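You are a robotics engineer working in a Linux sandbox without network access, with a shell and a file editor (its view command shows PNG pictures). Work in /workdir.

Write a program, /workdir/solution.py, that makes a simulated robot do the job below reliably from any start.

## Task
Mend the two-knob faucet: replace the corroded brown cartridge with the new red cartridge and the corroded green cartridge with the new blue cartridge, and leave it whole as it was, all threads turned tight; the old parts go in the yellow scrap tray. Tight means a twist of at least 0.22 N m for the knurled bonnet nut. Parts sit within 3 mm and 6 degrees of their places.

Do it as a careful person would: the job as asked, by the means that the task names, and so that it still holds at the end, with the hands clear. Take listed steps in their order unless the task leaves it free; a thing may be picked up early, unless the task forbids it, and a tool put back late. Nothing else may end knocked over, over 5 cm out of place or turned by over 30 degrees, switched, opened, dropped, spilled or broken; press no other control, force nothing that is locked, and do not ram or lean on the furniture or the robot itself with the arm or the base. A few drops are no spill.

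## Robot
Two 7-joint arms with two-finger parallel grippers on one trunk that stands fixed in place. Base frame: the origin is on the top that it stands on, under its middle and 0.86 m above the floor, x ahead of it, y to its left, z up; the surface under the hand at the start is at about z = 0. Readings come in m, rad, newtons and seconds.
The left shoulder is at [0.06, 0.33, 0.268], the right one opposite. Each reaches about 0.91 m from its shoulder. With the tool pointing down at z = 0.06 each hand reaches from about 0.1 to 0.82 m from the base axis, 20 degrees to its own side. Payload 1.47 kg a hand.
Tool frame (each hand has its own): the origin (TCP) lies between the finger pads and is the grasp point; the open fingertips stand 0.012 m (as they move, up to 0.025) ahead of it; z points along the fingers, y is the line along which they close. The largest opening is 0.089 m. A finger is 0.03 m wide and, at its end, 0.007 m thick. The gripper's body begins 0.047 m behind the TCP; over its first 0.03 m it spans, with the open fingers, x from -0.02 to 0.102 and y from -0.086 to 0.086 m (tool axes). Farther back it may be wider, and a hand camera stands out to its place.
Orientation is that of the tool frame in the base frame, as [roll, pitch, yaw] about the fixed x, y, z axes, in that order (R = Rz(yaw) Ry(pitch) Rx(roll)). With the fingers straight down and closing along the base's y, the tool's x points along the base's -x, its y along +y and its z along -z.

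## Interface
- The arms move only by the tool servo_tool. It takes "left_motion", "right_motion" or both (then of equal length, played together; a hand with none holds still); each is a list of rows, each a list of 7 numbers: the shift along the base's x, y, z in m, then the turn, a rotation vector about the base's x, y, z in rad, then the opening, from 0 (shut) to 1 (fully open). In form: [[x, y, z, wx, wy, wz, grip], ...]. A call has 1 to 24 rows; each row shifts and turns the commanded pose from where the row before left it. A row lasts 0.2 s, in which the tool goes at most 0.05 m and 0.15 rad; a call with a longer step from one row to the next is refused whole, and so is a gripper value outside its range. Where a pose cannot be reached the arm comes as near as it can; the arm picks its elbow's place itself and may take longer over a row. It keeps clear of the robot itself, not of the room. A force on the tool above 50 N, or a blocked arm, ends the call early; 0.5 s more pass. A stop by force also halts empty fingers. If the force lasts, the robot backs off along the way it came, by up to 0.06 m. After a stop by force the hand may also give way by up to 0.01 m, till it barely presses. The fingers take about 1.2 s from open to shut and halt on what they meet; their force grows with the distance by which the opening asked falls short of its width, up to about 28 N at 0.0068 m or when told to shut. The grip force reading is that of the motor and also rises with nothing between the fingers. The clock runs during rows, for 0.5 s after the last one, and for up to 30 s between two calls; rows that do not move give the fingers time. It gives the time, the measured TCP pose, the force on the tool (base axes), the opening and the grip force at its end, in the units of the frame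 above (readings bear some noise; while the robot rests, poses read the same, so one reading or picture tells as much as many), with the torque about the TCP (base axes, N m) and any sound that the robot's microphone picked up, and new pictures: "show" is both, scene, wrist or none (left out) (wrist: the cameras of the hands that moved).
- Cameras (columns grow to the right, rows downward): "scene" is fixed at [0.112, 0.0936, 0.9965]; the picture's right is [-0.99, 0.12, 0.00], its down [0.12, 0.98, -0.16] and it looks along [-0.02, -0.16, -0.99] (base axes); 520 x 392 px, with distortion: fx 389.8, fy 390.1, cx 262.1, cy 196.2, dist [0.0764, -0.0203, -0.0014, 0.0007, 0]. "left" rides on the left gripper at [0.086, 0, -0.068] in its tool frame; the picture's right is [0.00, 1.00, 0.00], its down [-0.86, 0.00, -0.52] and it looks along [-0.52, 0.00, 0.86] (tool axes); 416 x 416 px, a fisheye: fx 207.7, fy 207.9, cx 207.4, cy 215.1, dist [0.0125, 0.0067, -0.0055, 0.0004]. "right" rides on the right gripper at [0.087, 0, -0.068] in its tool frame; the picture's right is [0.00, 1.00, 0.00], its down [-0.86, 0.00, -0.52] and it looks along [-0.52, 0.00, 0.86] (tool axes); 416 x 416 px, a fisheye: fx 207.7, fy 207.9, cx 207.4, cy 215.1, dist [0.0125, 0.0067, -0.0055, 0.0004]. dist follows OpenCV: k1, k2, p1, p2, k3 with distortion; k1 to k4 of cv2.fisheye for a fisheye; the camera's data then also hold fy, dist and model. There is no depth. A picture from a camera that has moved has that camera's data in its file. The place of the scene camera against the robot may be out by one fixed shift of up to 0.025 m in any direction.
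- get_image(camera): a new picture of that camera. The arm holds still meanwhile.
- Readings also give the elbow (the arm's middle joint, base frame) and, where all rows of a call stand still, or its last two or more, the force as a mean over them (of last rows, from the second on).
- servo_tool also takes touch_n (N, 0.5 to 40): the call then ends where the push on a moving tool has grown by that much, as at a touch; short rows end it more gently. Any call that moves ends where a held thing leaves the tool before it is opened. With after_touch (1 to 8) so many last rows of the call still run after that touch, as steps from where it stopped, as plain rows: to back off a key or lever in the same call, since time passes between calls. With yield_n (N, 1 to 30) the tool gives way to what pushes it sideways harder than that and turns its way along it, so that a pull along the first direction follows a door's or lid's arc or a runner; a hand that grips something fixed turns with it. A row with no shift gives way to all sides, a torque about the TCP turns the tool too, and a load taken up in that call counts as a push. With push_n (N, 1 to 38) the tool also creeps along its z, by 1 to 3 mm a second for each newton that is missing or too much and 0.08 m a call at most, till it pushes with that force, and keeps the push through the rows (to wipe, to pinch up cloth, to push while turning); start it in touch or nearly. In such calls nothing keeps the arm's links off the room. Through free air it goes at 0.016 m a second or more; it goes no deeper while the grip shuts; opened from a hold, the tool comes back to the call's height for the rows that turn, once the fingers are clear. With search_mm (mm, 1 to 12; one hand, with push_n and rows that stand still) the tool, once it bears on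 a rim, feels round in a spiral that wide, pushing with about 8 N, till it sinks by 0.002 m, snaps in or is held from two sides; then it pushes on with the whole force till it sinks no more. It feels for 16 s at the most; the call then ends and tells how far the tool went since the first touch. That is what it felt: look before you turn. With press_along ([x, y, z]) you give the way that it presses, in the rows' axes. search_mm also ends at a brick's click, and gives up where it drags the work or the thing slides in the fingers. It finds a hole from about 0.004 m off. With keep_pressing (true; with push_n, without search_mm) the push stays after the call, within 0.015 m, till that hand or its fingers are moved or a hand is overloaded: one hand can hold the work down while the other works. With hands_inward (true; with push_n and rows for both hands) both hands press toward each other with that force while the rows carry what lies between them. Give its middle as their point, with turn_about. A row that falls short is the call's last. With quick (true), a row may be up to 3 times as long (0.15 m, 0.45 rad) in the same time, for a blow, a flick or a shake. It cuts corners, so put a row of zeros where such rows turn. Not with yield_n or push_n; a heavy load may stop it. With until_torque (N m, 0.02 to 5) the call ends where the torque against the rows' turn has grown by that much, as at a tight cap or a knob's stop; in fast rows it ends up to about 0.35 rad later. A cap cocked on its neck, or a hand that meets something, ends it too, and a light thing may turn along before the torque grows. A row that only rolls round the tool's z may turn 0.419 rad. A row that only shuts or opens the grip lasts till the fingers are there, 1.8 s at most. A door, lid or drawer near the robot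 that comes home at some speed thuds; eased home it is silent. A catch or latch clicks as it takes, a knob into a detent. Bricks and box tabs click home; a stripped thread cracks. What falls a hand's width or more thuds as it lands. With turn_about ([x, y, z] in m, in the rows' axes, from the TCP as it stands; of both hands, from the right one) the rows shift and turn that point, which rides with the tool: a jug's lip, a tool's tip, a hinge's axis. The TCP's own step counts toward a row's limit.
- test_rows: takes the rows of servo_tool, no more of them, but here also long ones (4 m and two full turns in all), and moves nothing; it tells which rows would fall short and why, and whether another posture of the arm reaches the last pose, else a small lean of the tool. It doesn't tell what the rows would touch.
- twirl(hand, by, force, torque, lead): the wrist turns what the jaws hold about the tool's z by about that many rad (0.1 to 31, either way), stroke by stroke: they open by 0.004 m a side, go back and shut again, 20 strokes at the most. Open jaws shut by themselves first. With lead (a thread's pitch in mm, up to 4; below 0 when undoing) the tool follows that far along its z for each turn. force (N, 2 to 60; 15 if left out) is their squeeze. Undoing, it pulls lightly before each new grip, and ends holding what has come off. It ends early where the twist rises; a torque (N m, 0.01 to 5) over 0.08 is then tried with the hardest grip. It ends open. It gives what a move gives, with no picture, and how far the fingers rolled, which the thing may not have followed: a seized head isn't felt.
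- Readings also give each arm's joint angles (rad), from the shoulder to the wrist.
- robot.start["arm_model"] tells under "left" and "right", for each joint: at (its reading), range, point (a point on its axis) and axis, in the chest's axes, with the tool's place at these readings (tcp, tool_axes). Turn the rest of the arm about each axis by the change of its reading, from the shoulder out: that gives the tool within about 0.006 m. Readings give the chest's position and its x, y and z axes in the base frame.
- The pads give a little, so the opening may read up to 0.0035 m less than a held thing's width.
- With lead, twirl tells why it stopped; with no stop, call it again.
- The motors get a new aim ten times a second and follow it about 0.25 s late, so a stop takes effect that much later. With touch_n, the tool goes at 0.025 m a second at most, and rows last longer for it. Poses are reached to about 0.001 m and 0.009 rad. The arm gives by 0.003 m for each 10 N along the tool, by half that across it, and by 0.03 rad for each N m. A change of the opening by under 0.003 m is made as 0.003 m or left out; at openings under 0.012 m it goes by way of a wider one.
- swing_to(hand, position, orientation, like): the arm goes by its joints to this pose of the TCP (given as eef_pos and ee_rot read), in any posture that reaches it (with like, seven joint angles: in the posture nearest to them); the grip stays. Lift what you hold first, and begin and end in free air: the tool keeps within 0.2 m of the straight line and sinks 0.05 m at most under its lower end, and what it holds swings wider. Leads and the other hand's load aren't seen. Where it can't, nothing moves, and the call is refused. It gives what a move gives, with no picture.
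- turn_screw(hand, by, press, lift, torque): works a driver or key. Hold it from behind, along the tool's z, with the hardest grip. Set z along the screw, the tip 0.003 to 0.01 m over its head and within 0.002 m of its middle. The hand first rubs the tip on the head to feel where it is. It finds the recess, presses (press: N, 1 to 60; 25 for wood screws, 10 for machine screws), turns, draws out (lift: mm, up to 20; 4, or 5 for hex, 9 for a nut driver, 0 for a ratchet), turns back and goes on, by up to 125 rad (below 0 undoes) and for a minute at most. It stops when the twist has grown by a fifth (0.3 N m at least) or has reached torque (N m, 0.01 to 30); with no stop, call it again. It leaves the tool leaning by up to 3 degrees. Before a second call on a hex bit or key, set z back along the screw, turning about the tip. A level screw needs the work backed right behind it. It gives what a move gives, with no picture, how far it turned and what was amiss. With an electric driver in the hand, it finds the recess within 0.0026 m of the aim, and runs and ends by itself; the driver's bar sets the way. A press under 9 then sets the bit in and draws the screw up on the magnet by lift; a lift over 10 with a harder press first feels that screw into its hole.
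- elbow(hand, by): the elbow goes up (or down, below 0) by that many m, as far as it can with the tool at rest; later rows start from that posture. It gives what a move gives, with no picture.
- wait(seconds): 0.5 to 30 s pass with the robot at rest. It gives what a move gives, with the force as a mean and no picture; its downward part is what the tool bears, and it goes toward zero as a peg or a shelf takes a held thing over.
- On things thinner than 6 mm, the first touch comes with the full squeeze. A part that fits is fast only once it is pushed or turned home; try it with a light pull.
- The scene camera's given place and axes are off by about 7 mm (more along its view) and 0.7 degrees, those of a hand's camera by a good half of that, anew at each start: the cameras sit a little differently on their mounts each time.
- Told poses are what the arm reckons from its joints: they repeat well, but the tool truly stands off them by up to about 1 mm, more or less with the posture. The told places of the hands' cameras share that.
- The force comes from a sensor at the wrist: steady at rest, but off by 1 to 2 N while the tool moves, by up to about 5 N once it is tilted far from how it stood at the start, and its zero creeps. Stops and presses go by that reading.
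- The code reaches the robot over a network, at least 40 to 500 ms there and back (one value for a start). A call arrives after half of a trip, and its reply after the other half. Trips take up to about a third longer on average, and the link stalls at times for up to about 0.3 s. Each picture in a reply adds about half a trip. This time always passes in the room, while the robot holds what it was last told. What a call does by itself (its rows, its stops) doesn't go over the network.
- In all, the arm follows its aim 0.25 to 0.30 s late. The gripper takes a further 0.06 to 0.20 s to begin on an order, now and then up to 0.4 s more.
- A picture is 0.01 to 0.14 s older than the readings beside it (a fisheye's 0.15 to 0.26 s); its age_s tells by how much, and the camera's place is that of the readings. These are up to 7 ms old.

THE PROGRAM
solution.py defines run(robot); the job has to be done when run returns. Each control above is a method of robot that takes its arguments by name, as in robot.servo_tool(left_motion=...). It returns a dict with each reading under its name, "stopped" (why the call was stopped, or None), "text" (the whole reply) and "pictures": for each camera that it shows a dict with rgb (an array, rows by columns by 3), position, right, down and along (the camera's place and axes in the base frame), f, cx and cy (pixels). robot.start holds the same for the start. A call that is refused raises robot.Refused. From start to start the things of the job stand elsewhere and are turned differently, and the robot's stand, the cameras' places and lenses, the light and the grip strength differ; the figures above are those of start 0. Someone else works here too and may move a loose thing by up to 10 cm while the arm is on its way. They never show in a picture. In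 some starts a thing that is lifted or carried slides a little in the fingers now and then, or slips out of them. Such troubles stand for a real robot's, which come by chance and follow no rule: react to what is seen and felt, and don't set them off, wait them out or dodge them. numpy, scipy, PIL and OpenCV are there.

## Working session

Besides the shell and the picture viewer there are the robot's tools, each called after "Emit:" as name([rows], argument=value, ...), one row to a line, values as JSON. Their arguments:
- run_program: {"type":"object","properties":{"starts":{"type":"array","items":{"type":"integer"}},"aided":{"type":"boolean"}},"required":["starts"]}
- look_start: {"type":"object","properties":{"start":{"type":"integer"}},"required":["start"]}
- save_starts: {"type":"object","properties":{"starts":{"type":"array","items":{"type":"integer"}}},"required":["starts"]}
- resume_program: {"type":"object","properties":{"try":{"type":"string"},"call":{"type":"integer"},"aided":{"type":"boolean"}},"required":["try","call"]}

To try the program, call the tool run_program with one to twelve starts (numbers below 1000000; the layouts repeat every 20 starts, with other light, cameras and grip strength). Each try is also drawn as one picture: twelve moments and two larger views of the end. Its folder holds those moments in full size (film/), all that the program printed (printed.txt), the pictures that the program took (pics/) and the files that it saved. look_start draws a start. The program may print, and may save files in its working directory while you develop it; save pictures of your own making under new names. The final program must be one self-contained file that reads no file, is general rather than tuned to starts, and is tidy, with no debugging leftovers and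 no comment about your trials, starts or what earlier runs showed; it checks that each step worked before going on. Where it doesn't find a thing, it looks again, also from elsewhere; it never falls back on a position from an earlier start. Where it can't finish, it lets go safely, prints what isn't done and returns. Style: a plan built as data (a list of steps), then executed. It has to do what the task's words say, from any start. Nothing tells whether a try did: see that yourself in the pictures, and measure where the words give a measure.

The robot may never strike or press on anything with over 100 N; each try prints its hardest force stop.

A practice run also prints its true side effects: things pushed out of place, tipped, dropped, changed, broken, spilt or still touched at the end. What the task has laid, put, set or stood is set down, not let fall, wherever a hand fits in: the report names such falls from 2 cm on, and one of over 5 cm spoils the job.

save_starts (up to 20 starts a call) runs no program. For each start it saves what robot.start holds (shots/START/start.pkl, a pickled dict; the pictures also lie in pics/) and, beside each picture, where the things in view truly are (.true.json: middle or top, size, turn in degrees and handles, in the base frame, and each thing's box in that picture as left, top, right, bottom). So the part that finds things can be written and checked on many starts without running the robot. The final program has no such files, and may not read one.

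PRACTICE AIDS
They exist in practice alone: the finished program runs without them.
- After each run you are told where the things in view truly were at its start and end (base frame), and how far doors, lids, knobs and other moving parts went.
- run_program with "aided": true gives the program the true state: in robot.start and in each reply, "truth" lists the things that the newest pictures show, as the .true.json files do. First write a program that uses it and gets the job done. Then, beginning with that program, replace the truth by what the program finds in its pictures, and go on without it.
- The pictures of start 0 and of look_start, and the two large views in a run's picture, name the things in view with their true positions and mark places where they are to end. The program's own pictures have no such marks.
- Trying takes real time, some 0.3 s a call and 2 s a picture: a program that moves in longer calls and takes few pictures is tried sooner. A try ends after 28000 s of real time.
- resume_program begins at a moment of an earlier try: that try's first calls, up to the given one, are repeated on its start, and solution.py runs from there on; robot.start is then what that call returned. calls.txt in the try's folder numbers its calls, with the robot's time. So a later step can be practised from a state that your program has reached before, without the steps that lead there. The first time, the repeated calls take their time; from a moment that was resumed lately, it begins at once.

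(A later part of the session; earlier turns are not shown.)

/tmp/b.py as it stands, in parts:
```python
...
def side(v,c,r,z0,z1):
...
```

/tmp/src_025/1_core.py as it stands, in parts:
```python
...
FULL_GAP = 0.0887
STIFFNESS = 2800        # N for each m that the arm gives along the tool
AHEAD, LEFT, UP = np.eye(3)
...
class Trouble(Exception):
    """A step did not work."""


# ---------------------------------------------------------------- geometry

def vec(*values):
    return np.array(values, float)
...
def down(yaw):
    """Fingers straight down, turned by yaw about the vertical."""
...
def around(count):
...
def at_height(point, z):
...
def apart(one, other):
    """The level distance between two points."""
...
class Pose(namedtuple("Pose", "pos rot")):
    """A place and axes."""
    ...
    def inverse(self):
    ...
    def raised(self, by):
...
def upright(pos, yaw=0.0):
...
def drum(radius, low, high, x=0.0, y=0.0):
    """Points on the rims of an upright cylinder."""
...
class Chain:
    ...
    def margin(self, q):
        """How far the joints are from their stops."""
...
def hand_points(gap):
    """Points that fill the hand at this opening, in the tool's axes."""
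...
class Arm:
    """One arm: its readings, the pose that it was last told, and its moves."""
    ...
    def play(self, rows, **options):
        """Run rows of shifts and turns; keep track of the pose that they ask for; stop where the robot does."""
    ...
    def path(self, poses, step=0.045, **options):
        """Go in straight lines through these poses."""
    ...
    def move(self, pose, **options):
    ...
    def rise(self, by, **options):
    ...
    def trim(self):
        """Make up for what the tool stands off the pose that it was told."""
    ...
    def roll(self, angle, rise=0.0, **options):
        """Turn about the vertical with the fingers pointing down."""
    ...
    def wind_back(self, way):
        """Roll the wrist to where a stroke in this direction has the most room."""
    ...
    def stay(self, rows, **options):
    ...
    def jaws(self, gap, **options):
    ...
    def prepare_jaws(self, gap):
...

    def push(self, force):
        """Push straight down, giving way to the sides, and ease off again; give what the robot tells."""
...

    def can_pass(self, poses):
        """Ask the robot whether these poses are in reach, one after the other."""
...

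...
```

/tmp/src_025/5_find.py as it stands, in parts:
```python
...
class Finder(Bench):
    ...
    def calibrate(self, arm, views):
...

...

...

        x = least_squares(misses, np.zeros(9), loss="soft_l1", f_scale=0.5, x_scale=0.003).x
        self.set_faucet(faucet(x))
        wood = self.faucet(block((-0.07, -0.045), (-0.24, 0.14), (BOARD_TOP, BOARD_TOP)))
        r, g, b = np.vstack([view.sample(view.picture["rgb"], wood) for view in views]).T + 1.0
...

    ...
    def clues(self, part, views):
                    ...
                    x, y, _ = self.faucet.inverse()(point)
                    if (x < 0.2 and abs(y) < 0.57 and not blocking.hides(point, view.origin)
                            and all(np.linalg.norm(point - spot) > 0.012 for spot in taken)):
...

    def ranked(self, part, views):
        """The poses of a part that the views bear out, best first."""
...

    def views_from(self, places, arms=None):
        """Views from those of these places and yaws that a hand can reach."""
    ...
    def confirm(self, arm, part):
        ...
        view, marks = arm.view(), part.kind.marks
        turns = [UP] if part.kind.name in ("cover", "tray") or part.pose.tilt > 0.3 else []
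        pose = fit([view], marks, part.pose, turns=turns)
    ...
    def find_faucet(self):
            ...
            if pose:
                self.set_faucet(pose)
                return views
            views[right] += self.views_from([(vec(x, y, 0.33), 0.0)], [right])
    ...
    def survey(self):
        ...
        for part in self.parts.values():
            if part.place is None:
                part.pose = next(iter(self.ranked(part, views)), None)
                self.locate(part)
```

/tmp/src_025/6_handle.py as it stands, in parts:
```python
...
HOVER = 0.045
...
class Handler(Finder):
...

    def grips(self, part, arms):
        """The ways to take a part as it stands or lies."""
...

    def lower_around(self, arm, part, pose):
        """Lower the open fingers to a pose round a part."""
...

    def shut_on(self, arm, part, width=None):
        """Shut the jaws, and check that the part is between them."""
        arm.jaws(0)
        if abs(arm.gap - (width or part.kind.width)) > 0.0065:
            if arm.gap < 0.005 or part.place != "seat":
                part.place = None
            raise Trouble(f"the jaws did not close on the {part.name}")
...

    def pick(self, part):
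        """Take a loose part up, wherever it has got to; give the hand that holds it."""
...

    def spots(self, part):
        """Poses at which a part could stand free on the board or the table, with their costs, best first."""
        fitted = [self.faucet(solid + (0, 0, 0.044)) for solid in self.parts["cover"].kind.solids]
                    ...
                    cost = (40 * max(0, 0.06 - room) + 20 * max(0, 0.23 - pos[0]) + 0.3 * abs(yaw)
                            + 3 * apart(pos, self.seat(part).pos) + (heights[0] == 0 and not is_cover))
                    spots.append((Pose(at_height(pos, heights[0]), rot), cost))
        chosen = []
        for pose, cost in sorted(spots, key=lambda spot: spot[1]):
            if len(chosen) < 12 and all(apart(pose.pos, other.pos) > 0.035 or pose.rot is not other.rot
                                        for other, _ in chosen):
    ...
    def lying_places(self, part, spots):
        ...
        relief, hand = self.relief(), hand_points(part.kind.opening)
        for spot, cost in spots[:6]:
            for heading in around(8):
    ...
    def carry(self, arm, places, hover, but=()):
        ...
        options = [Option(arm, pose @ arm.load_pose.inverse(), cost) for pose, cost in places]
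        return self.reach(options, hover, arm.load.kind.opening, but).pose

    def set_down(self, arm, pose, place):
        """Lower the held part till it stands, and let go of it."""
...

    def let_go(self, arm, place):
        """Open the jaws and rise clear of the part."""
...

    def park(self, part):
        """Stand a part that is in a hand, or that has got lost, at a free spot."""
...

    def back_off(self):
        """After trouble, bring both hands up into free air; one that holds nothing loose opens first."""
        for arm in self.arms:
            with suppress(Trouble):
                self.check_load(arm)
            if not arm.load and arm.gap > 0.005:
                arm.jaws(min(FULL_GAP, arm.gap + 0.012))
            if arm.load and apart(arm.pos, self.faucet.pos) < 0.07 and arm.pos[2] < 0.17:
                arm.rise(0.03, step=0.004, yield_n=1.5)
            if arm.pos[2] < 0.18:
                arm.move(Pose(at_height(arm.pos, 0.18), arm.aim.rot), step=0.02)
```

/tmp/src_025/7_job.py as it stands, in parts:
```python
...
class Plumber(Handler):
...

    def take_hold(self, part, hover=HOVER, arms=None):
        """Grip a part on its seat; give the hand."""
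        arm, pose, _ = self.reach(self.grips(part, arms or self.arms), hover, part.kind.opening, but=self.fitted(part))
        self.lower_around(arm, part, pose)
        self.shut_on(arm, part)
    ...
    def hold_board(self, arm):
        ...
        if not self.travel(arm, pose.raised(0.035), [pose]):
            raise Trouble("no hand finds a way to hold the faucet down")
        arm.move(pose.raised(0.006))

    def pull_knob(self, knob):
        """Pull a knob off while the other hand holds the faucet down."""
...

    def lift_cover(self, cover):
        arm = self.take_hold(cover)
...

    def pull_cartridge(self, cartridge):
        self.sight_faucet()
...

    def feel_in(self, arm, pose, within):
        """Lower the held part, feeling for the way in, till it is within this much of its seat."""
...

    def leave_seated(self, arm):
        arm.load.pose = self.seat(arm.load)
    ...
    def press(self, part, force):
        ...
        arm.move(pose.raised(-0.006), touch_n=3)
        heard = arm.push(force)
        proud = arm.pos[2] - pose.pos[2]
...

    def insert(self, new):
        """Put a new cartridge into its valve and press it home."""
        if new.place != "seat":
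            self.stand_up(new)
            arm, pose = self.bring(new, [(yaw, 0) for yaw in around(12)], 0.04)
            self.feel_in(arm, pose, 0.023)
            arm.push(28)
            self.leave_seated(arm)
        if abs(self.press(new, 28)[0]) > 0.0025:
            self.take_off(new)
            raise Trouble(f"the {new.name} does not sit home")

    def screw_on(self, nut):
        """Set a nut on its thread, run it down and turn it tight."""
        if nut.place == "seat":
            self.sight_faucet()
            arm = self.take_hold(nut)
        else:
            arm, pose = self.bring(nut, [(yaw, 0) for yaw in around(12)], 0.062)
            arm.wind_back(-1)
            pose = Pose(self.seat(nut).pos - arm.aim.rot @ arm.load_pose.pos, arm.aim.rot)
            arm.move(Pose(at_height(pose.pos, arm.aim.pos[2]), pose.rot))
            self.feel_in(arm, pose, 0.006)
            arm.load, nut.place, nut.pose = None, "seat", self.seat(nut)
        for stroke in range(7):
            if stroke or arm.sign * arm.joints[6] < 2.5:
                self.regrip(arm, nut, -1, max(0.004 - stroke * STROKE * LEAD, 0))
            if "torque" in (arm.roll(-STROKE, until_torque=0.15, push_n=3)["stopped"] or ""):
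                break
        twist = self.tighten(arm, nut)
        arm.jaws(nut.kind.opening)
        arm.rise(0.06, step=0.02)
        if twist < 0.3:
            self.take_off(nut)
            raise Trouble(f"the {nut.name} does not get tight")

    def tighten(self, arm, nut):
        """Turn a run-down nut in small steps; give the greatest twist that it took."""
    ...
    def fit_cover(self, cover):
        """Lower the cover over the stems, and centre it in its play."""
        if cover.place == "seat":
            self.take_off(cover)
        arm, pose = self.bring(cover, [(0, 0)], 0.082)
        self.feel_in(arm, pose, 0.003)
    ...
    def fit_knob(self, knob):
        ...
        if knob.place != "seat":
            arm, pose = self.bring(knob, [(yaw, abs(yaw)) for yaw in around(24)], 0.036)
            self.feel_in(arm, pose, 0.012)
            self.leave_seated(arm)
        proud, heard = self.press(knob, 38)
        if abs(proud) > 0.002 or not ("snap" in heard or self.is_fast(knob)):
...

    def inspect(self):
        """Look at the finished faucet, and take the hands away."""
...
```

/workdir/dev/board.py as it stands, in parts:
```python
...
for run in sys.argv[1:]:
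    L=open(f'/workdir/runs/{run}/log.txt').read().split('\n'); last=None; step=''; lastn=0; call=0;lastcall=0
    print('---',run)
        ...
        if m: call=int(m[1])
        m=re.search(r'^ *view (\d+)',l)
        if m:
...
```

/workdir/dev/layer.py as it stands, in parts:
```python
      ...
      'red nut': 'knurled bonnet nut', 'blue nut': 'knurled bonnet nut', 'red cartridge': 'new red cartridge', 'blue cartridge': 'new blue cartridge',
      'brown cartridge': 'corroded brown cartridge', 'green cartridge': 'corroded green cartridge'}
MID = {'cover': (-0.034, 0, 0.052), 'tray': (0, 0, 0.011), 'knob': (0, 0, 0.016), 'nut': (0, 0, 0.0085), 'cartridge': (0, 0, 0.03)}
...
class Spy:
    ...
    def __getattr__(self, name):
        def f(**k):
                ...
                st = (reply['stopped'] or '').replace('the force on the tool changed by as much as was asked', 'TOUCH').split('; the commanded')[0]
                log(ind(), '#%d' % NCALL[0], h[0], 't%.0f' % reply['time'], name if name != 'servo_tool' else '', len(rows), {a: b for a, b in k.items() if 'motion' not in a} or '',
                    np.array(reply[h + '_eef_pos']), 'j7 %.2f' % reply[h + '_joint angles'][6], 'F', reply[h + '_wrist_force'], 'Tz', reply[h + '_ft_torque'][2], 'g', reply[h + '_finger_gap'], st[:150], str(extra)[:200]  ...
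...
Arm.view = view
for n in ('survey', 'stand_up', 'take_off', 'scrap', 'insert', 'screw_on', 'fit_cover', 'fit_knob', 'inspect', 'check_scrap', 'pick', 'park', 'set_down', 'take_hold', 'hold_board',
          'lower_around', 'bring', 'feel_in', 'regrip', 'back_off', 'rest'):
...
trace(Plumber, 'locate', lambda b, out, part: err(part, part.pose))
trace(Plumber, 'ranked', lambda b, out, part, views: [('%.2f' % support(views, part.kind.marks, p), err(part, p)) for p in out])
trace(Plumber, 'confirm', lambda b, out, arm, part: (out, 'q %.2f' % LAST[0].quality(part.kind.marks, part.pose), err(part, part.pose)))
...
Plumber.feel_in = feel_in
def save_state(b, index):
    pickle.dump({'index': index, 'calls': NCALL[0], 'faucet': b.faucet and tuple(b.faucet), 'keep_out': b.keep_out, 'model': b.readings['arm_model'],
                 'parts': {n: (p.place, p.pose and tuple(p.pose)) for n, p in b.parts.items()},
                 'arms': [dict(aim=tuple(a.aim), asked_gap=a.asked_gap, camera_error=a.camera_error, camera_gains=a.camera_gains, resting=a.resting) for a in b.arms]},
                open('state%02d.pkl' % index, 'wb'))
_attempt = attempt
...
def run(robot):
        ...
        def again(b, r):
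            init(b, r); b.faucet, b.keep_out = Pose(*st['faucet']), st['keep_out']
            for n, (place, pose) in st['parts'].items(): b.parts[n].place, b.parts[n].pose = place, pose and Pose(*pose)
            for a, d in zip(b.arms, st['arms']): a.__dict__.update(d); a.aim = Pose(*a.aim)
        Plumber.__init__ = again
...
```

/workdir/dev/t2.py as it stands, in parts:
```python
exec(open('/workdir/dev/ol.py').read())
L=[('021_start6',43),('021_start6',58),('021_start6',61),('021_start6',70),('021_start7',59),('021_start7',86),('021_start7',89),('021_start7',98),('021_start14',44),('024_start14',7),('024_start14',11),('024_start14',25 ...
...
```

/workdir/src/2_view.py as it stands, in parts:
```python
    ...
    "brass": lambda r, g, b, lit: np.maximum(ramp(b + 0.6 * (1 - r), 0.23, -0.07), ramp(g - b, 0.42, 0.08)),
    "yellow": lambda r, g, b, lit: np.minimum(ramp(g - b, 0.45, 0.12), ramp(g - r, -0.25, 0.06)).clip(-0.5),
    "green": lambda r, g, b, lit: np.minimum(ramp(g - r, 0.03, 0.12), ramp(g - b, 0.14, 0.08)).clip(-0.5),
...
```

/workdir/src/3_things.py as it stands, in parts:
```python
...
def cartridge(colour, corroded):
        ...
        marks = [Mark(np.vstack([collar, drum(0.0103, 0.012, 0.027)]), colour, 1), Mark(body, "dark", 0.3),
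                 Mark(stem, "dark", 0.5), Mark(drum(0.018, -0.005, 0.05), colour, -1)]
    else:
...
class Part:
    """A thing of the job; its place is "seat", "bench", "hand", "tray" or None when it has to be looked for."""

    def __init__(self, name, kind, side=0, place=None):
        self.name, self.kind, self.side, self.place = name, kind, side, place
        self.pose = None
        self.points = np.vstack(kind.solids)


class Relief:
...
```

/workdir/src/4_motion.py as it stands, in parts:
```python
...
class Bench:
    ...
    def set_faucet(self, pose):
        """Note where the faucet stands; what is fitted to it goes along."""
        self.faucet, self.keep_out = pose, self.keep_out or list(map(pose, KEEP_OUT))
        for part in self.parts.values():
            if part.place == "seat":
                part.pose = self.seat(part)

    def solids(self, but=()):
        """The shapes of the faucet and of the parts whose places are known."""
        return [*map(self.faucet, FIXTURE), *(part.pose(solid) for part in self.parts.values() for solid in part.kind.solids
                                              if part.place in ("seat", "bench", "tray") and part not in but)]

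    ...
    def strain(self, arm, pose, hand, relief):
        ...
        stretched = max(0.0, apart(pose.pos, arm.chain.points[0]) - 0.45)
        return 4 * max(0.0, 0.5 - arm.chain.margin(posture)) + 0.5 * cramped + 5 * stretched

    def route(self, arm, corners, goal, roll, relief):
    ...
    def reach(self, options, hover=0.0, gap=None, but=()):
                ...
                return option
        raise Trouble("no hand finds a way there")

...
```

View /workdir/dev/m.png

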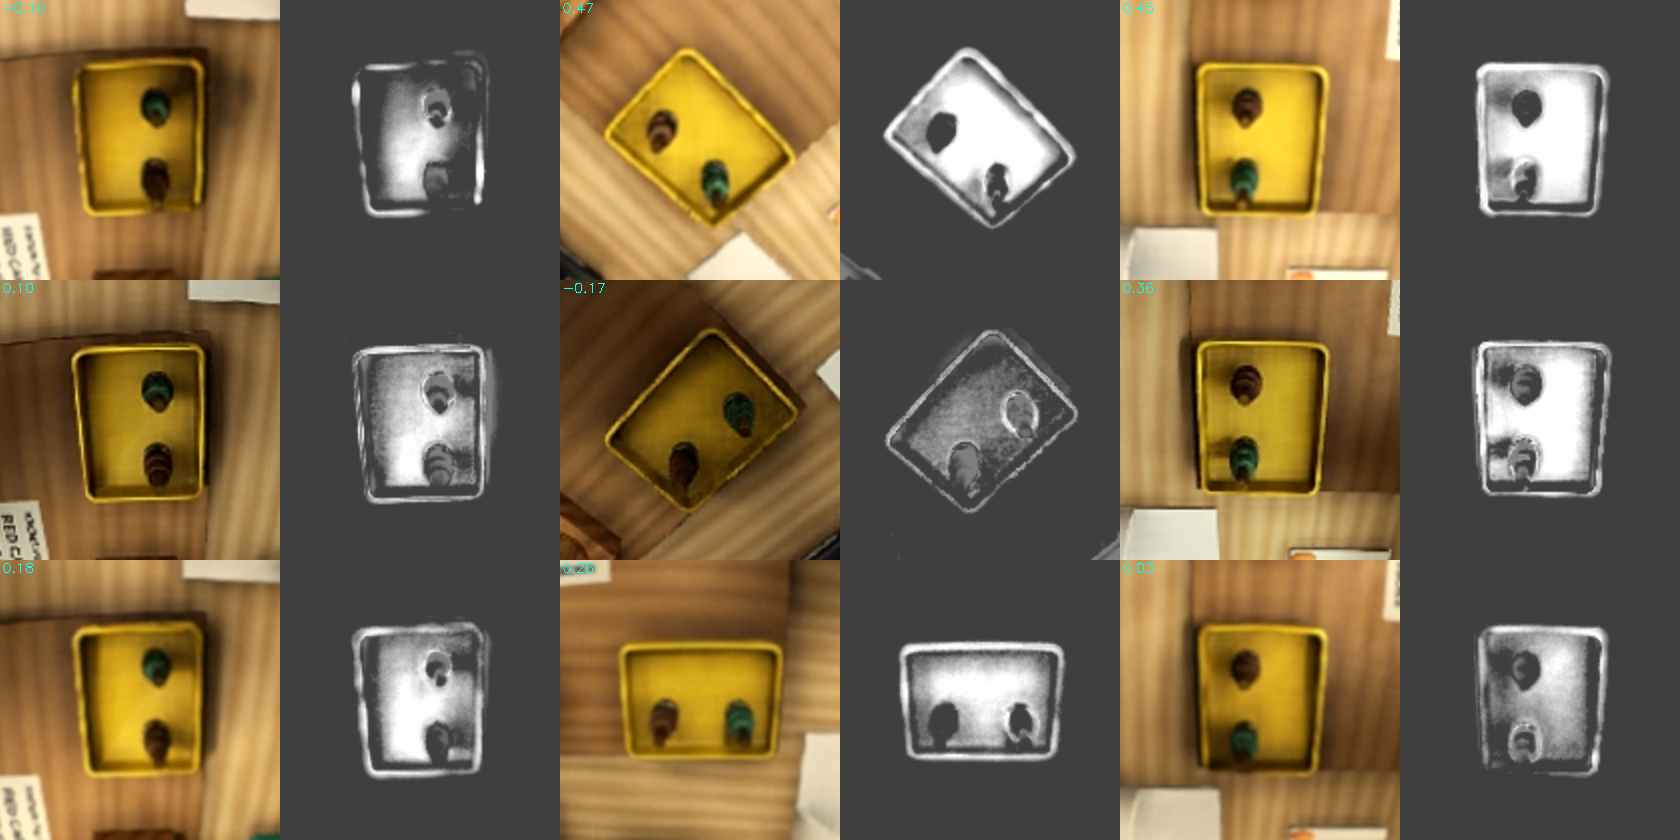

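```bash
cd /workdir && sed -i 's/np.minimum(ramp(g - b, 0.45, 0.12), ramp(g - r, -0.25, 0.06)).clip(-0.5)/np.minimum(ramp(g - b, 0.44, 0.1), ramp(g - r, -0.35, 0.06))/' src/2_view.py && cat > /tmp/a.py <<'E'
exec(open('/workdir/dev/ol.py').read())
import re
part=int(sys.argv[1])
if part==0:
  for run in ['025_start40','025_start49','025_start57','025_start59']:
    L=open(f'runs/{run}/log.txt').read(); L=L[L.index("check_scrap"):]
    V=[vload(run,int(x)) for x in re.findall(r'view (\d+)',L)[:3]]
    b=state(run,17); p=b.parts['tray']; c=p.pose.pos; p.place=None
    print(run,[('%.2f'%support(V,p.kind.marks,q),np.round((q.pos-c)*1000)) for q in b.ranked(p,V)],[round(v.quality(p.kind.marks,p.pose),2) for v in V])
for run in RUNS[part::2]:
    b,V,T=quick(run); out=[]
    for nm in ('tray','brown cartridge','green cartridge'):
        p=b.parts[nm]; p.place=None
        out.append([('%.2f'%support(V,p.kind.marks,q),np.round(b.faucet.inverse()(q.pos)[:2],2).tolist()) for q in b.ranked(p,V)])
    print(run,*out,sep=' | ')
E
python3 /tmp/a.py 0 > /tmp/o0 & python3 /tmp/a.py 1 > /tmp/o1; wait; cat /tmp/o0 /tmp/o1
```

```text
025_start40 [('0.76', array([ 1.,  0., -0.]))] [0.78, 0.8, 0.68]
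025_start49 [('0.73', array([ 0., -0.,  0.]))] [0.65, 0.78, 0.74]
025_start57 [('0.67', array([ 1., -2.,  0.]))] [0.63, 0.65, 0.68]
025_start59 [('0.76', array([-0., -0.,  0.]))] [0.79, 0.79, 0.7]
015_start0 | [('0.92', [0.01, 0.21]), ('0.35', [-0.07, -0.53])] | [('0.53', [-0.09, -0.2]), ('0.34', [0.06, 0.15]), ('0.29', [0.05, 0.26]), ('0.28', [0.14, -0.14]), ('0.23', [-0.05, 0.25])] | [('0.29', [0.21, -0.0])]
016_start21 | [('0.90', [0.01, 0.21]), ('0.51', [-0.07, -0.53])] | [('0.52', [-0.11, -0.2]), ('0.38', [0.14, -0.14]), ('0.33', [-0.04, 0.25]), ('0.31', [-0.09, -0.15]), ('0.22', [0.06, 0.26])] | [('0.23', [0.21, 0.0])]
016_start25 | [('0.79', [-0.12, -0.01]), ('0.44', [-0.08, -0.53])] | [('0.32', [-0.11, -0.23]), ('0.29', [0.14, -0.14]), ('0.28', [-0.18, 0.02]), ('0.21', [-0.01, 0.23])] | [('0.25', [0.21, 0.0])]
016_start29 | [('0.93', [0.01, 0.21]), ('0.50', [-0.07, -0.53])] | [('0.38', [0.15, -0.14]), ('0.32', [-0.04, 0.25]), ('0.31', [0.06, 0.15]), ('0.28', [-0.09, -0.19])] | [('0.30', [0.21, -0.0])]
016_start34 | [('0.83', [-0.11, 0.01]), ('0.51', [-0.08, -0.53])] | [('0.43', [0.14, -0.14]), ('0.41', [-0.18, 0.03]), ('0.26', [-0.04, -0.04]), ('0.21', [0.07, 0.01])] | [('0.23', [0.2, -0.0])]
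016_start37 | [('0.89', [0.01, 0.21]), ('0.41', [-0.08, -0.53])] | [('0.45', [0.14, -0.14]), ('0.30', [-0.09, -0.15]), ('0.27', [0.05, -0.22])] | [('0.38', [0.16, 0.46]), ('0.36', [0.22, -0.02])]
015_start4 | [('0.93', [0.01, 0.21]), ('0.45', [-0.07, -0.53])] | [('0.40', [0.05, 0.14]), ('0.37', [-0.09, -0.2]), ('0.30', [0.14, -0.14]), ('0.22', [0.1, -0.1])] | [('0.33', [0.21, -0.0]), ('0.23', [0.17, -0.03])]
016_start22 | [('0.90', [-0.03, 0.15]), ('0.48', [-0.08, -0.53])] | [('0.35', [-0.13, -0.22]), ('0.33', [0.14, -0.14]), ('0.33', [-0.08, 0.13]), ('0.28', [-0.11, -0.25]), ('0.25', [0.02, 0.19])] | [('0.24', [0.26, 0.0]), ('0.22', [0.21, 0.0])]
016_start27 | [('0.92', [0.01, 0.21]), ('0.44', [-0.07, -0.53])] | [('0.24', [0.15, -0.14]), ('0.21', [0.07, 0.15])] | [('0.28', [0.21, 0.0])]
016_start32 | [('0.93', [0.01, 0.21]), ('0.46', [-0.07, -0.53])] | [('0.29', [-0.05, 0.26]), ('0.29', [0.14, -0.14]), ('0.28', [-0.02, 0.27]), ('0.27', [0.05, 0.08]), ('0.26', [0.06, 0.15])] | [('0.32', [0.21, 0.0])]
016_start36 | [('0.91', [0.01, 0.21]), ('0.44', [-0.08, -0.53])] | [('0.45', [-0.09, -0.15]), ('0.36', [0.14, -0.14]), ('0.23', [-0.15, 0.26]), ('0.22', [-0.02, 0.27])] | []
016_start39 | [('0.82', [0.01, 0.21]), ('0.45', [-0.08, -0.53])] | [('0.39', [0.14, -0.14]), ('0.32', [0.05, 0.27]), ('0.23', [0.07, 0.15])] | [('0.21', [0.21, -0.0])]
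```

```bash
cd /workdir && cat > dev/ed.py <<'E'
def sub(f,a,b):
    f='/workdir/src/'+f; s=open(f).read(); assert s.count(a)==1,(f,s.count(a),a); open(f,'w').write(s.replace(a,b))
def between(f,a,b,new):
    f='/workdir/src/'+f; s=open(f).read(); assert s.count(a)==1,(f,s.count(a),a); i=s.index(a); j=s.index(b,i+1) if b else len(s); open(f,'w').write(s[:i]+new+s[j:])
E
python3 - <<'E'
exec(open('/workdir/dev/ed.py').read())
# ---- core
sub('1_core.py','STIFFNESS = 2800        # N for each m that the arm gives along the tool','STIFFNESS = 2400        # N for each m that the arm gives across the tool')
between('1_core.py','    def push(self','    def can_pass','''    def slide(self, by, most):
        """Go up or down till there or till the force reaches a limit, and ease off; give what the robot told.

        The arm turns a load along the tool into one across it, which would cock a part in its bore,
        so it goes in short steps and gives way to the sides at each.
        """
        goal, told = self.pos[2] + by, ""
        for _ in range(40):
            if abs(self.force[2]) > most or (goal - self.pos[2]) * by <= 0:
                break
            told += self.play([vec(*self.force[:2] / STIFFNESS, math.copysign(0.0025, by), 0, 0, 0)])["text"]
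        if np.linalg.norm(self.force) > 3:
            self.move(self.pose, step=0.004)
        return told

''')
# ---- things
sub('3_things.py','''its place is "seat", "bench", "hand", "tray" or None when it has to be looked for."""''','''its place is "seat", "bench", "hand", or None when it has to be looked for."""''')
sub('3_things.py','''        self.pose = None
''','''        self.pose = None
        self.views_without = []     # views of the bench from before the part was put on it
        self.lay_at = []            # the places at which it has been found lying
''')
sub('3_things.py','Mark(drum(0.018, -0.005, 0.05), colour, -1)]','Mark(drum(0.018, -0.005, 0.05), "dark", -0.5)]')
# ---- motion
sub('4_motion.py','''        self.faucet, self.keep_out = pose, self.keep_out or list(map(pose, KEEP_OUT))
''','''        self.faucet = pose
''')
sub('4_motion.py','("seat", "bench", "tray")','("seat", "bench")')
sub('4_motion.py','''        return 4 * max(0.0, 0.5 - arm.chain.margin(posture)) + 0.5 * cramped + 5 * stretched
''','''        crossed = max(0.0, 0.24 - apart(pose((0, 0, -0.25)), self.other(arm).chain.points[0]))
        return 4 * max(0.0, 0.5 - arm.chain.margin(posture)) + 0.5 * cramped + 5 * stretched + 50 * crossed
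''')
sub('4_motion.py','''        raise Trouble("no hand finds a way there")''','''        raise NoWay("no hand finds a way there")''')
sub('1_core.py','''    """A step did not work."""
''','''    """A step did not work."""


class NoWay(Trouble):
    """No hand can get to a pose."""
''')
# ---- find
sub('5_find.py','''        self.set_faucet(faucet(x))
''','''        self.set_room(faucet(x))
''')
sub('5_find.py','''                self.set_faucet(pose)
                return views''','''                self.set_room(pose)
                return views''')
sub('4_motion.py','''    def solids(self''','''    def set_room(self, pose):
        """Note where the faucet stands at first, and with it the room that is left to its neighbours."""
        self.set_faucet(pose)
        self.keep_out = list(map(pose, KEEP_OUT))

    def solids(self''')
between('5_find.py','    def ranked(','    def views_from','''    def rating(self, part, views, pose):
        """How well the views bear out a pose; less so if it is far from the last one, or if they always did."""
        far = max(0.0, apart(pose.pos, part.pose.pos) - 0.12) if part.pose else 0.0
        return support(views, part.kind.marks, pose) - support(part.views_without, part.kind.marks, pose) - 0.5 * far

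    def ranked(self, part, views):
        """The poses of a part that the views bear out, best first."""
        rated = [(self.rating(part, views, pose), pose) for pose in self.poses_for(part, views)]
        return [pose for rating, pose in sorted(rated, key=lambda item: -item[0]) if rating > 0.2]

''')
sub('5_find.py','''            if part.place is None:
                part.pose = next''','''            if part.place == "seat":
                part.views_without = views
            elif part.place is None:
                part.pose = next''')
sub('5_find.py','(x < 0.2 and','(x < 0.15 and')
E
python3 - <<'E'
exec(open('/workdir/dev/ol.py').read())
for n in range(20):
    T=json.load(open(glob.glob(f'/workdir/shots/{n}/**/*scene*.true.json',recursive=True)[0])); T=T if isinstance(T,list) else T.get('things',T)
    f=[t for t in T if t['name']=='faucet body']; 
    if f: print(n,[(t['name'][4:8],np.round(np.array(t['centre'])-[*f[0]['centre'][:2],0],3).tolist()) for t in T if t['name'].startswith('new')])
E
```

```text
0 [('red ', [-0.189, -0.258, 0.01]), ('blue', [-0.151, -0.163, 0.03])]
1 [('red ', [-0.15, -0.27, 0.03]), ('blue', [-0.188, -0.205, 0.01])]
2 [('red ', [-0.062, -0.268, 0.042]), ('blue', [-0.155, -0.233, 0.03])]
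3 [('red ', [0.043, -0.125, 0.042]), ('blue', [-0.152, -0.082, 0.03])]
4 [('red ', [0.088, -0.121, 0.026]), ('blue', [-0.186, -0.193, 0.01])]
6 [('red ', [-0.069, -0.149, 0.042]), ('blue', [0.007, -0.197, 0.042])]
8 [('red ', [-0.065, -0.188, 0.042]), ('blue', [-0.028, -0.115, 0.042])]
9 [('red ', [-0.125, -0.008, 0.042]), ('blue', [-0.18, -0.079, 0.01])]
10 [('red ', [-0.15, -0.094, 0.03]), ('blue', [-0.038, -0.119, 0.042])]
11 [('red ', [-0.112, -0.132, 0.042]), ('blue', [-0.038, -0.117, 0.042])]
12 [('red ', [-0.183, -0.101, 0.01]), ('blue', [-0.067, -0.133, 0.042])]
13 [('red ', [-0.029, -0.217, 0.042]), ('blue', [-0.136, -0.111, 0.042])]
15 [('red ', [-0.07, -0.185, 0.042]), ('blue', [-0.108, -0.133, 0.042])]
16 [('red ', [-0.187, -0.211, 0.01]), ('blue', [-0.038, -0.172, 0.042])]
19 [('red ', [-0.053, -0.203, 0.042]), ('blue', [0.071, -0.051, 0.03])]
```

```bash
cd /workdir && python3 - <<'E'
exec(open('/workdir/dev/ed.py').read())
sub('3_things.py','''        self.points = np.vstack(kind.solids)
''','''        self.balked = None          # the hand that last found no way on with it
        self.points = np.vstack(kind.solids)

    lies = property(lambda self: self.pose.tilt > 0.3)
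    width = property(lambda self: 0.0205 if self.lies else self.kind.width)
''')
sub('5_find.py','or part.pose.tilt > 0.3 else','or part.lies else')
f='6_handle.py'
between(f,'    def grips(self','    def lower_around','''    def grips(self, part, hands=None):
        """The ways to take a part as it stands or lies; hands holds a cost for each hand."""
        if part.lies:
            grips = [(side_grip(slant, roll), cost) for slant, roll, cost in SIDE_GRIPS]
        elif part.kind.name == "cover":
            grips = [(top_grip(part, yaw), 0) for yaw in (0, math.pi)]
        else:
            grips = [(top_grip(part, yaw), 4 * (part.kind.name == "knob") * abs(math.cos(yaw))) for yaw in around(24)]
        return [Option(arm, part.pose @ grip, cost + (hands[arm] if hands else 0) + 4 * (arm is part.balked))
                for arm in self.arms for grip, cost in grips]

    def hands_for(self, part, places, but):
        """For each hand, how awkward it would be to stand a part at the handiest of these places."""
        relief, hand = self.relief(but), hand_points(part.kind.opening)
        return {arm: min(10, *(self.strain(arm, pose @ top_grip(part, yaw), hand, relief)
                               for pose, _ in places for yaw in (0, math.pi))) for arm in self.arms}

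''')
sub(f,'def shut_on(self, arm, part, width=None):','def shut_on(self, arm, part):')
sub(f,'(width or part.kind.width)','part.width')
between(f,'    def pick(self','    def spots(','''    def approach(self, part, hands):
        """Bring a hand over a loose part, with narrower jaws where it is hemmed in."""
        with suppress(NoWay):
            return self.reach(self.grips(part, hands), HOVER, part.kind.opening, but=[part])
        return self.reach(self.grips(part, hands), HOVER, (part.kind.opening + part.width) / 2, but=[part])

    def take_up(self, part, hands=None):
        """Take a loose part up, wherever it has got to; give the hand that holds it."""
        for _ in range(4):
            if part.place is None:
                self.locate(part)
            arm, pose, _ = self.approach(part, hands)
            grip = part.pose.inverse() @ pose
            seen, part.place = self.confirm(arm, part), None
            if seen:
                self.lower_around(arm, part, part.pose @ grip)
                self.shut_on(arm, part)
                self.hold(arm, part)
                self.lift(arm, 0.02, step=0.01)
                return arm
        raise Trouble(f"the {part.name} is not where it was seen")

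    def pick(self, part, hands=None):
        """Take a loose part up; where no hand gets at it, first put its neighbours somewhere else."""
        with suppress(NoWay):
            return self.take_up(part, hands)
        loose = [other for other in self.parts.values() if other is not part and other.place == "bench"
                 and other.kind.name != "tray" and not self.in_tray(other.pose.pos)]
        for other in sorted(loose, key=lambda other: apart(other.pose.pos, part.pose.pos)):
            if apart(other.pose.pos, part.pose.pos) < 0.15:
                with suppress(NoWay):
                    self.take_up(other)
                self.park(other, away_from=part.pose.pos)
                with suppress(NoWay):
                    return self.take_up(part, hands)
        raise NoWay(f"no hand gets at the {part.name}")

''')
sub(f,'''    def spots(self, part):
''','''    def spots(self, part, away_from):
''')
sub(f,'''                            + 3 * apart(pos, self.seat(part).pos) + (heights[0] == 0 and not is_cover))
''','''                            + 3 * apart(pos, self.seat(part).pos) + (heights[0] == 0 and not is_cover)
                            + sum(3 for point in away_from if apart(pos, point) < 0.12))
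''')
sub(f,'len(chosen) < 12','len(chosen) < 30')
sub(f,'spots[:6]','spots[:10]')
sub(f,'''        return self.reach(options, hover, arm.load.kind.opening, but).pose
''','''        arm.load.balked = arm
        pose = self.reach(options, hover, arm.load.kind.opening, but).pose
        arm.load.balked = None
        return pose
''')
between(f,'    def set_down(self','    def let_go','''    def set_down(self, arm, pose):
        """Lower the held part till it stands, and let go of it."""
        part = arm.load
        arm.move(pose.raised(0.02))
        touched = arm.move(pose.raised(-0.02), touch_n=2.5)["stopped"]
        self.check_load(arm)
        if not touched or arm.pos[2] > pose.pos[2] + 0.014:
            if touched:
                self.keep_out.append(arm.pose(arm.load_pose(part.points)))
            raise Trouble(f"the {part.name} did not come down on the surface")
        part.pose = Pose(at_height(arm.pos, pose.pos[2]), pose.rot) @ arm.load_pose
        self.let_go(arm, "bench")

''')
between(f,'    def park(self','    def back_off','''    def park(self, part, away_from=()):
        """Stand a part that is in a hand at a free spot, or find one that has got lost."""
        if part.place == "hand":
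            arm, spots = self.holder_of(part), self.spots(part, away_from)
            if part.kind.name == "cover":
                places = spots
            else:
                places = [(spot @ upright((0, 0, 0), yaw), cost) for spot, cost in spots for yaw in around(12)]
            if part.lies:
                places += self.lying_places(part, spots)
            balked = part.balked
            self.set_down(arm, self.carry(arm, places, 0.025))
            part.balked = balked
            if not self.confirm(arm, part):
                part.place = None
        if part.place is None:
            self.locate(part)

    def stand_up(self, part):
        """Get a cartridge to stand on its foot, where a hand can take it from above."""
        self.park(part)
        tried = []
        while part.lies:
            if len(tried) == 5:
                raise Trouble(f"the {part.name} does not stay upright")
            tried.append(part.pose.pos)
            self.pick(part)
            self.park(part, away_from=tried[1:])

''')
sub(f,'away_from=part.pose.pos','away_from=[part.pose.pos]')
between(f,'    def back_off',None,'''    def back_off(self):
        """After trouble, bring both hands up into free air; one that holds nothing loose opens first."""
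        for arm in self.arms:
            with suppress(Trouble):
                self.check_load(arm)
            if arm.pos[2] < 0.17:
                if not arm.load and arm.gap > 0.005:
                    arm.jaws(min(FULL_GAP, max(arm.asked_gap, arm.gap + 0.012 * (arm.asked_gap == 0))))
                if arm.load and apart(arm.pos, self.faucet.pos) < 0.07:
                    arm.slide(0.03, 20)
                arm.move(Pose(at_height(arm.pos, 0.18), arm.aim.rot), step=0.02)
''')
sub(f,'''                if not arm.load and arm.gap > 0.005:
                    arm.jaws(min(FULL_GAP, max(arm.asked_gap, arm.gap + 0.012 * (arm.asked_gap == 0))))
''','''                if not arm.load and arm.asked_gap == 0 and arm.gap > 0.005:
                    arm.jaws(min(FULL_GAP, arm.gap + 0.012))
''')
sub('3_things.py','''        self.lay_at = []            # the places at which it has been found lying
''','')
E
grep -n "balked" src/*.py
```

```text
src/3_things.py:82:        self.balked = None          # the hand that last found no way on with it
src/6_handle.py:35:        return [Option(arm, part.pose @ grip, cost + (hands[arm] if hands else 0) + 4 * (arm is part.balked))
src/6_handle.py:152:        arm.load.balked = arm
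src/6_handle.py:154:        arm.load.balked = None
src/6_handle.py:187:            balked = part.balked
src/6_handle.py:189:            part.balked = balked
```

```bash
cd /workdir && python3 - <<'E'
exec(open('/workdir/dev/ed.py').read())
f='6_handle.py'
sub(f,'''        arm.load.balked = arm
        pose = self.reach(options, hover, arm.load.kind.opening, but).pose
        arm.load.balked = None
        return pose
''','''        try:
            return self.reach(options, hover, arm.load.kind.opening, but).pose
        except NoWay:
            arm.load.balked = arm
            raise
''')
sub(f,'''            balked = part.balked
            self.set_down(arm, self.carry(arm, places, 0.025))
            part.balked = balked
''','''            self.set_down(arm, self.carry(arm, places, 0.025))
''')
sub(f,'''            if arm.gap < 0.005 or part.place != "seat":
''','''            if arm.gap < part.width:
''')
f='7_job.py'
sub(f,'''    def take_hold(self, part, hover=HOVER, arms=None):
        """Grip a part on its seat; give the hand."""
        arm, pose, _ = self.reach(self.grips(part, arms or self.arms), hover, part.kind.opening, but=self.fitted(part))
''','''    def take_hold(self, part, hands=None):
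        """Grip a part on its seat; give the hand."""
        arm, pose, _ = self.reach(self.grips(part, hands), HOVER, part.kind.opening, but=self.fitted(part))
''')
between(f,'    def pull_knob(','    def lift_cover','''    def pull_off(self, part):
        """Pull a knob or a stuck cartridge off while the other hand holds the faucet down."""
        self.sight_faucet()
        arm = self.arms[part.side > 0]
        helper, grip = self.other(arm), top_grip(part, -arm.sign * math.pi / 2)
        self.hold_board(helper)
        arm.prepare_jaws(part.kind.opening)
        if not self.travel(arm, (part.pose @ grip).raised(HOVER), [part.pose @ grip]):
            raise NoWay(f"no hand finds a way to the {part.name}")
        if part.kind.name == "knob":
            self.confirm(arm, part)
        self.lower_around(arm, part, part.pose @ grip)
        try:
            if not helper.rise(-0.025, touch_n=3)["stopped"]:
                raise Trouble("the helping hand did not find the faucet")
            helper.stay(6, push_n=25, keep_pressing=True, press_along=[0, 0, -1])
            self.shut_on(arm, part)
            self.hold(arm, part)
            self.draw(arm, 42)
        finally:
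            helper.path([helper.pose.raised(0.04), Pose(helper.pos + (0, helper.sign * 0.15, 0.1), helper.aim.rot)])

    def draw(self, arm, most):
        """Draw the held part straight up off its seat, with no more than this force."""
        part, clear = arm.load, arm.pos[2] + 0.03
        arm.slide(0.034, most)
        self.check_load(arm)
        if arm.pos[2] < clear or arm.force[2] < -6:
            arm.slide(clear - 0.03 - arm.pos[2], 20)
            self.leave_seated(arm)
            raise Stuck(f"the {part.name} does not come off")

''')
between(f,'    def pull_cartridge(','    def feel_in','''    def pull_cartridge(self, cartridge, hands=None):
        """Draw a cartridge out; call on the other hand if the faucet would rise with it."""
        self.sight_faucet()
        arm = self.take_hold(cartridge, hands)
        self.hold(arm, cartridge)
        try:
            self.draw(arm, 13)
        except Stuck:
            self.pull_off(cartridge)

    def take_off(self, part):
        """Take a part off the faucet and stand it aside."""
        if part.place == "seat":
            {"knob": self.pull_off, "cover": self.lift_cover, "nut": self.unscrew,
             "cartridge": self.pull_cartridge}[part.kind.name](part)
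        self.park(part)

    def scrapped(self):
        """The parts that are in the tray."""
        return [part for part in self.parts.values() if part.place == "bench" and part.kind.name != "tray"
                and self.in_tray(part.pose(part.points.mean(0)))]

    def tray_places(self):
        """The free poses in which a cartridge can stand in the tray."""
        tray, taken = self.parts["tray"], [part.pose(part.points.mean(0)) for part in self.scrapped()]
        spots = [tray.pose((x, y, TRAY_FLOOR)) for x in (-0.012, 0.012) for y in (-0.027, 0.027)]
        return [(upright(spot, yaw), sum(8 for other in taken if apart(spot, other) < 0.035))
                for spot in spots for yaw in around(12)]

    def scrap(self, old):
        """Draw an old cartridge out and stand it in the tray."""
        tray = self.parts["tray"]
        self.park(tray)
        hands = self.hands_for(old, self.tray_places(), but=[tray])
        if old.place == "seat":
            self.pull_cartridge(old, hands)
        else:
            self.park(old)
            if old in self.scrapped():
                return
            self.stand_up(old)
            self.pick(old, hands)
        arm, contents = self.holder_of(old), self.scrapped()
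        pose = tray.pose.inverse() @ self.carry(arm, self.tray_places(), 0.08, but=[tray])
        if not self.confirm(arm, tray):
            for part in (tray, *contents):
                self.locate(part)
            pose = tray.pose.inverse() @ self.carry(arm, self.tray_places(), 0.08, but=[tray])
        self.set_down(arm, tray.pose @ pose)
        if not self.confirm(arm, old):
            self.locate(old)
        if old not in self.scrapped():
            raise Trouble(f"the {old.name} is not in the tray")

    def bring(self, part, yaws, hover):
        """Fetch a loose part and hold it over its seat; give the hand and its pose once the part is down."""
        self.park(part)
        self.sight_faucet()
        places = [(self.seat(part) @ upright((0, 0, 0), yaw), cost) for yaw, cost in yaws]
        arm = self.pick(part, self.hands_for(part, places, but=self.fitted(part)))
        return arm, self.carry(arm, places, hover, but=self.fitted(part))

''')
between(f,'    def feel_in','    def leave_seated','''    def feel_in(self, arm, pose, within, slack=0.0):
        """Lower the held part, feeling for the way in, till it is within this much of its seat, or nearly."""
        arm.trim()
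        arm.move(pose.raised(-0.004), touch_n=2.5)
        for _ in range(2):
            self.check_load(arm)
            if arm.pos[2] > pose.pos[2] + within:
                arm.stay(3, push_n=8, search_mm=3)
        self.check_load(arm)
        if arm.pos[2] > pose.pos[2] + within + slack:
            raise Trouble(f"the {arm.load.name} does not go onto its seat")

''')
sub(f,'heard = arm.push(force)','heard = arm.slide(-0.02, force)')
between(f,'    def insert(','    def tighten','''    def insert(self, new):
        """Put a new cartridge into its valve and press it home."""
        if new.place != "seat":
            self.stand_up(new)
            arm, pose = self.bring(new, [(yaw, 0) for yaw in around(12)], 0.04)
            self.feel_in(arm, pose, 0.023)
            arm.slide(pose.pos[2] - 0.002 - arm.pos[2], 22)
            self.leave_seated(arm)
        if abs(self.press(new, 25)[0]) > 0.002:
            self.take_off(new)
            raise Trouble(f"the {new.name} does not sit home")

    def screw_on(self, nut):
        """Set a nut on its thread, run it down and turn it tight."""
        self.take_off(nut)
        arm, pose = self.bring(nut, [(yaw, 0) for yaw in around(12)], 0.062)
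        arm.wind_back(-1)
        pose = Pose(self.seat(nut).pos - arm.aim.rot @ arm.load_pose.pos, arm.aim.rot)
        arm.move(Pose(at_height(pose.pos, arm.aim.pos[2]), pose.rot))
        self.feel_in(arm, pose, 0.006, slack=0.012)
        arm.load, nut.place, nut.pose = None, "seat", self.seat(nut)
        for stroke in range(7):
            if stroke or arm.sign * arm.joints[6] < 2.5:
                self.regrip(arm, nut, -1, max(0.004 - stroke * STROKE * LEAD, 0))
            if "torque" in (arm.roll(-STROKE, until_torque=0.15, push_n=3)["stopped"] or ""):
                break
        if stroke < 2:
            raise Trouble(f"the {nut.name} jams before it is down")
        if self.tighten(arm, nut) < 0.3:
            raise Trouble(f"the {nut.name} does not get tight")
        arm.jaws(nut.kind.opening)
        arm.rise(0.06, step=0.02)

''')
sub(f,'''        if cover.place == "seat":
            self.take_off(cover)
''','''        self.take_off(cover)
''')
sub(f,'[(yaw, abs(yaw)) for yaw in around(24)]','[(yaw, 4 * abs(yaw)) for yaw in around(24)]')
sub(f,'self.press(knob, 38)','self.press(knob, 35)')
between(f,'    def inspect',None,'''    def withdraw(self):
        """Put down what a hand still holds, and take the hands away."""
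        for arm in self.arms:
            if arm.load:
                self.park(arm.load)
        for arm in self.arms:
            self.rest(arm)


PLAN = [
    ("survey",),
    ("stand_up", "red cartridge"), ("stand_up", "blue cartridge"),
    ("take_off", "blue knob"), ("take_off", "red knob"), ("take_off", "cover"),
    ("take_off", "red nut"), ("scrap", "brown cartridge"), ("insert", "red cartridge"), ("screw_on", "red nut"),
    ("take_off", "blue nut"), ("scrap", "green cartridge"), ("insert", "blue cartridge"), ("screw_on", "blue nut"),
    ("fit_cover", "cover"), ("fit_knob", "red knob"), ("fit_knob", "blue knob"),
    ("sight_faucet",), ("withdraw",),
]
ATTEMPTS = 7


def attempt(plumber, action, *names):
    """Do one step, backing off and beginning it again after trouble; tell whether it got done."""
    for _ in range(ATTEMPTS):
        try:
            getattr(plumber, action)(*(plumber.parts[name] for name in names))
            return True
        except (Trouble, plumber.robot.Refused) as trouble:
            print(f"{action} {' '.join(names)}: {trouble}")
            with suppress(Trouble, plumber.robot.Refused):
                plumber.back_off()
    return False


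def run(robot):
    plumber = Plumber(robot)
    for done, step in enumerate(PLAN):
        if not attempt(plumber, *step):
            attempt(plumber, "withdraw")
            print("Not done:", "; ".join(" ".join(step) for step in PLAN[done:]))
            return
    print("The faucet is mended.")
''')
sub('1_core.py','''    """No hand can get to a pose."""
''','''    """No hand can get to a pose."""


class Stuck(Trouble):
    """A part does not come off its seat."""
''')
s=open('/workdir/dev/layer.py').read()
s=s.replace("'inspect', 'check_scrap', 'pick',","'withdraw', 'draw', 'pull_off', 'take_up', 'pick',")
s=s.replace("[('%.2f' % support(views, part.kind.marks, p), err(part, p)) for p in out]","[('%.2f' % b.rating(part, views, p), err(part, p)) for p in out]")
s=s.replace("""def save_state(""","""_slide = Arm.slide
QUIET = [None]
def slide(self, by, most):
    QUIET[0] = []; z = self.pos
    try: return _slide(self, by, most)
    finally:
        q, QUIET[0] = QUIET[0], None
        log(ind(), '#%d' % NCALL[0], self.side[0], 'SLIDE', round(by, 4), most, z, '->', self.pos, 'g', self.gap, ' '.join(q))
Arm.slide = slide
def save_state(""")
s=s.replace("""                log(ind(), '#%d' % NCALL[0], h[0], 't%.0f'""","""                if QUIET[0] is not None:
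                    F = reply[h + '_wrist_force']; QUIET[0].append('%.0f:%.0f/%.0f%s' % (reply[h + '_eef_pos'][2] * 1000, F[2], math.hypot(*F[:2]), '!' + st[:40] + str(extra)[:60] if st or extra else ''))
                else: log(ind(), '#%d' % NCALL[0], h[0], 't%.0f'""")
s=s.replace("'parts': {n: (p.place, p.pose and tuple(p.pose)) for n, p in b.parts.items()},\n                 'arms'","'parts': {n: (p.place, p.pose and tuple(p.pose)) for n, p in b.parts.items()},\n                 'without': [(v.picture, v.tool, v.gains, v.origin, v.axes) for v in b.parts['cover'].views_without] if index == 1 else None,\n                 'arms'")
s=s.replace("""            for n, (place, pose) in st['parts'].items(): b.parts[n].place, b.parts[n].pose = place, pose and Pose(*pose)
""","""            s1 = pickle.load(open(RESUME[:-6] + '01.pkl', 'rb')); W = []
            for pic, tool, g, o, ax in s1.get('without') or []:
                W.append(View(pic, tool, gains=g)); W[-1].origin, W[-1].axes = o, ax
            for p in b.parts.values():
                if p.place == 'seat': p.views_without = W
            for n, (place, pose) in st['parts'].items(): b.parts[n].place, b.parts[n].pose = place.replace('tray', 'bench') if place else None, pose and Pose(*pose)
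""")
open('/workdir/dev/layer.py','w').write(s)
E
sed -i 's/if not self.travel(arm, pose.raised(0.035), \[pose\]):\n//' src/7_job.py; sed -i 's/raise Trouble("no hand finds a way to hold/raise NoWay("no hand finds a way to hold/' src/7_job.py
dev/build.sh "RESUME='/workdir/runs/025_start41/state11.pkl'"; grep -n "tray\"" src/*.py
```

```text
1625 solution.py
src/3_things.py:55:    return Kind("tray", [box], marks, None, None, None, None)
src/4_motion.py:15:        parts = [Part("cover", cover(), 0, "seat"), Part("tray", tray())]
src/5_find.py:107:        return levels | ({self.parts["tray"].pose.pos[2] + TRAY_FLOOR} if self.in_tray(point) else set())
src/5_find.py:110:        tray = self.parts["tray"]
src/5_find.py:119:        blocking = Relief(self.solids(but=[part, self.parts["tray"]]))
src/5_find.py:146:        if part.kind.name == "tray":
src/5_find.py:170:        poses, blocking = [], Relief(self.solids(but=[part, self.parts["tray"]]))
src/5_find.py:216:                over = vec(max(middle[0], 0.19), middle[1], 0.17 + 0.07 * (part.kind.name in ("cover", "tray")))
src/5_find.py:229:        turns = [UP] if part.kind.name in ("cover", "tray") or part.lies else []
src/6_handle.py:103:                 and other.kind.name != "tray" and not self.in_tray(other.pose.pos)]
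src/7_job.py:116:        return [part for part in self.parts.values() if part.place == "bench" and part.kind.name != "tray"
src/7_job.py:121:        tray, taken = self.parts["tray"], [part.pose(part.points.mean(0)) for part in self.scrapped()]
src/7_job.py:128:        tray = self.parts["tray"]
src/7_job.py:149:            raise Trouble(f"the {old.name} is not in the tray")
```

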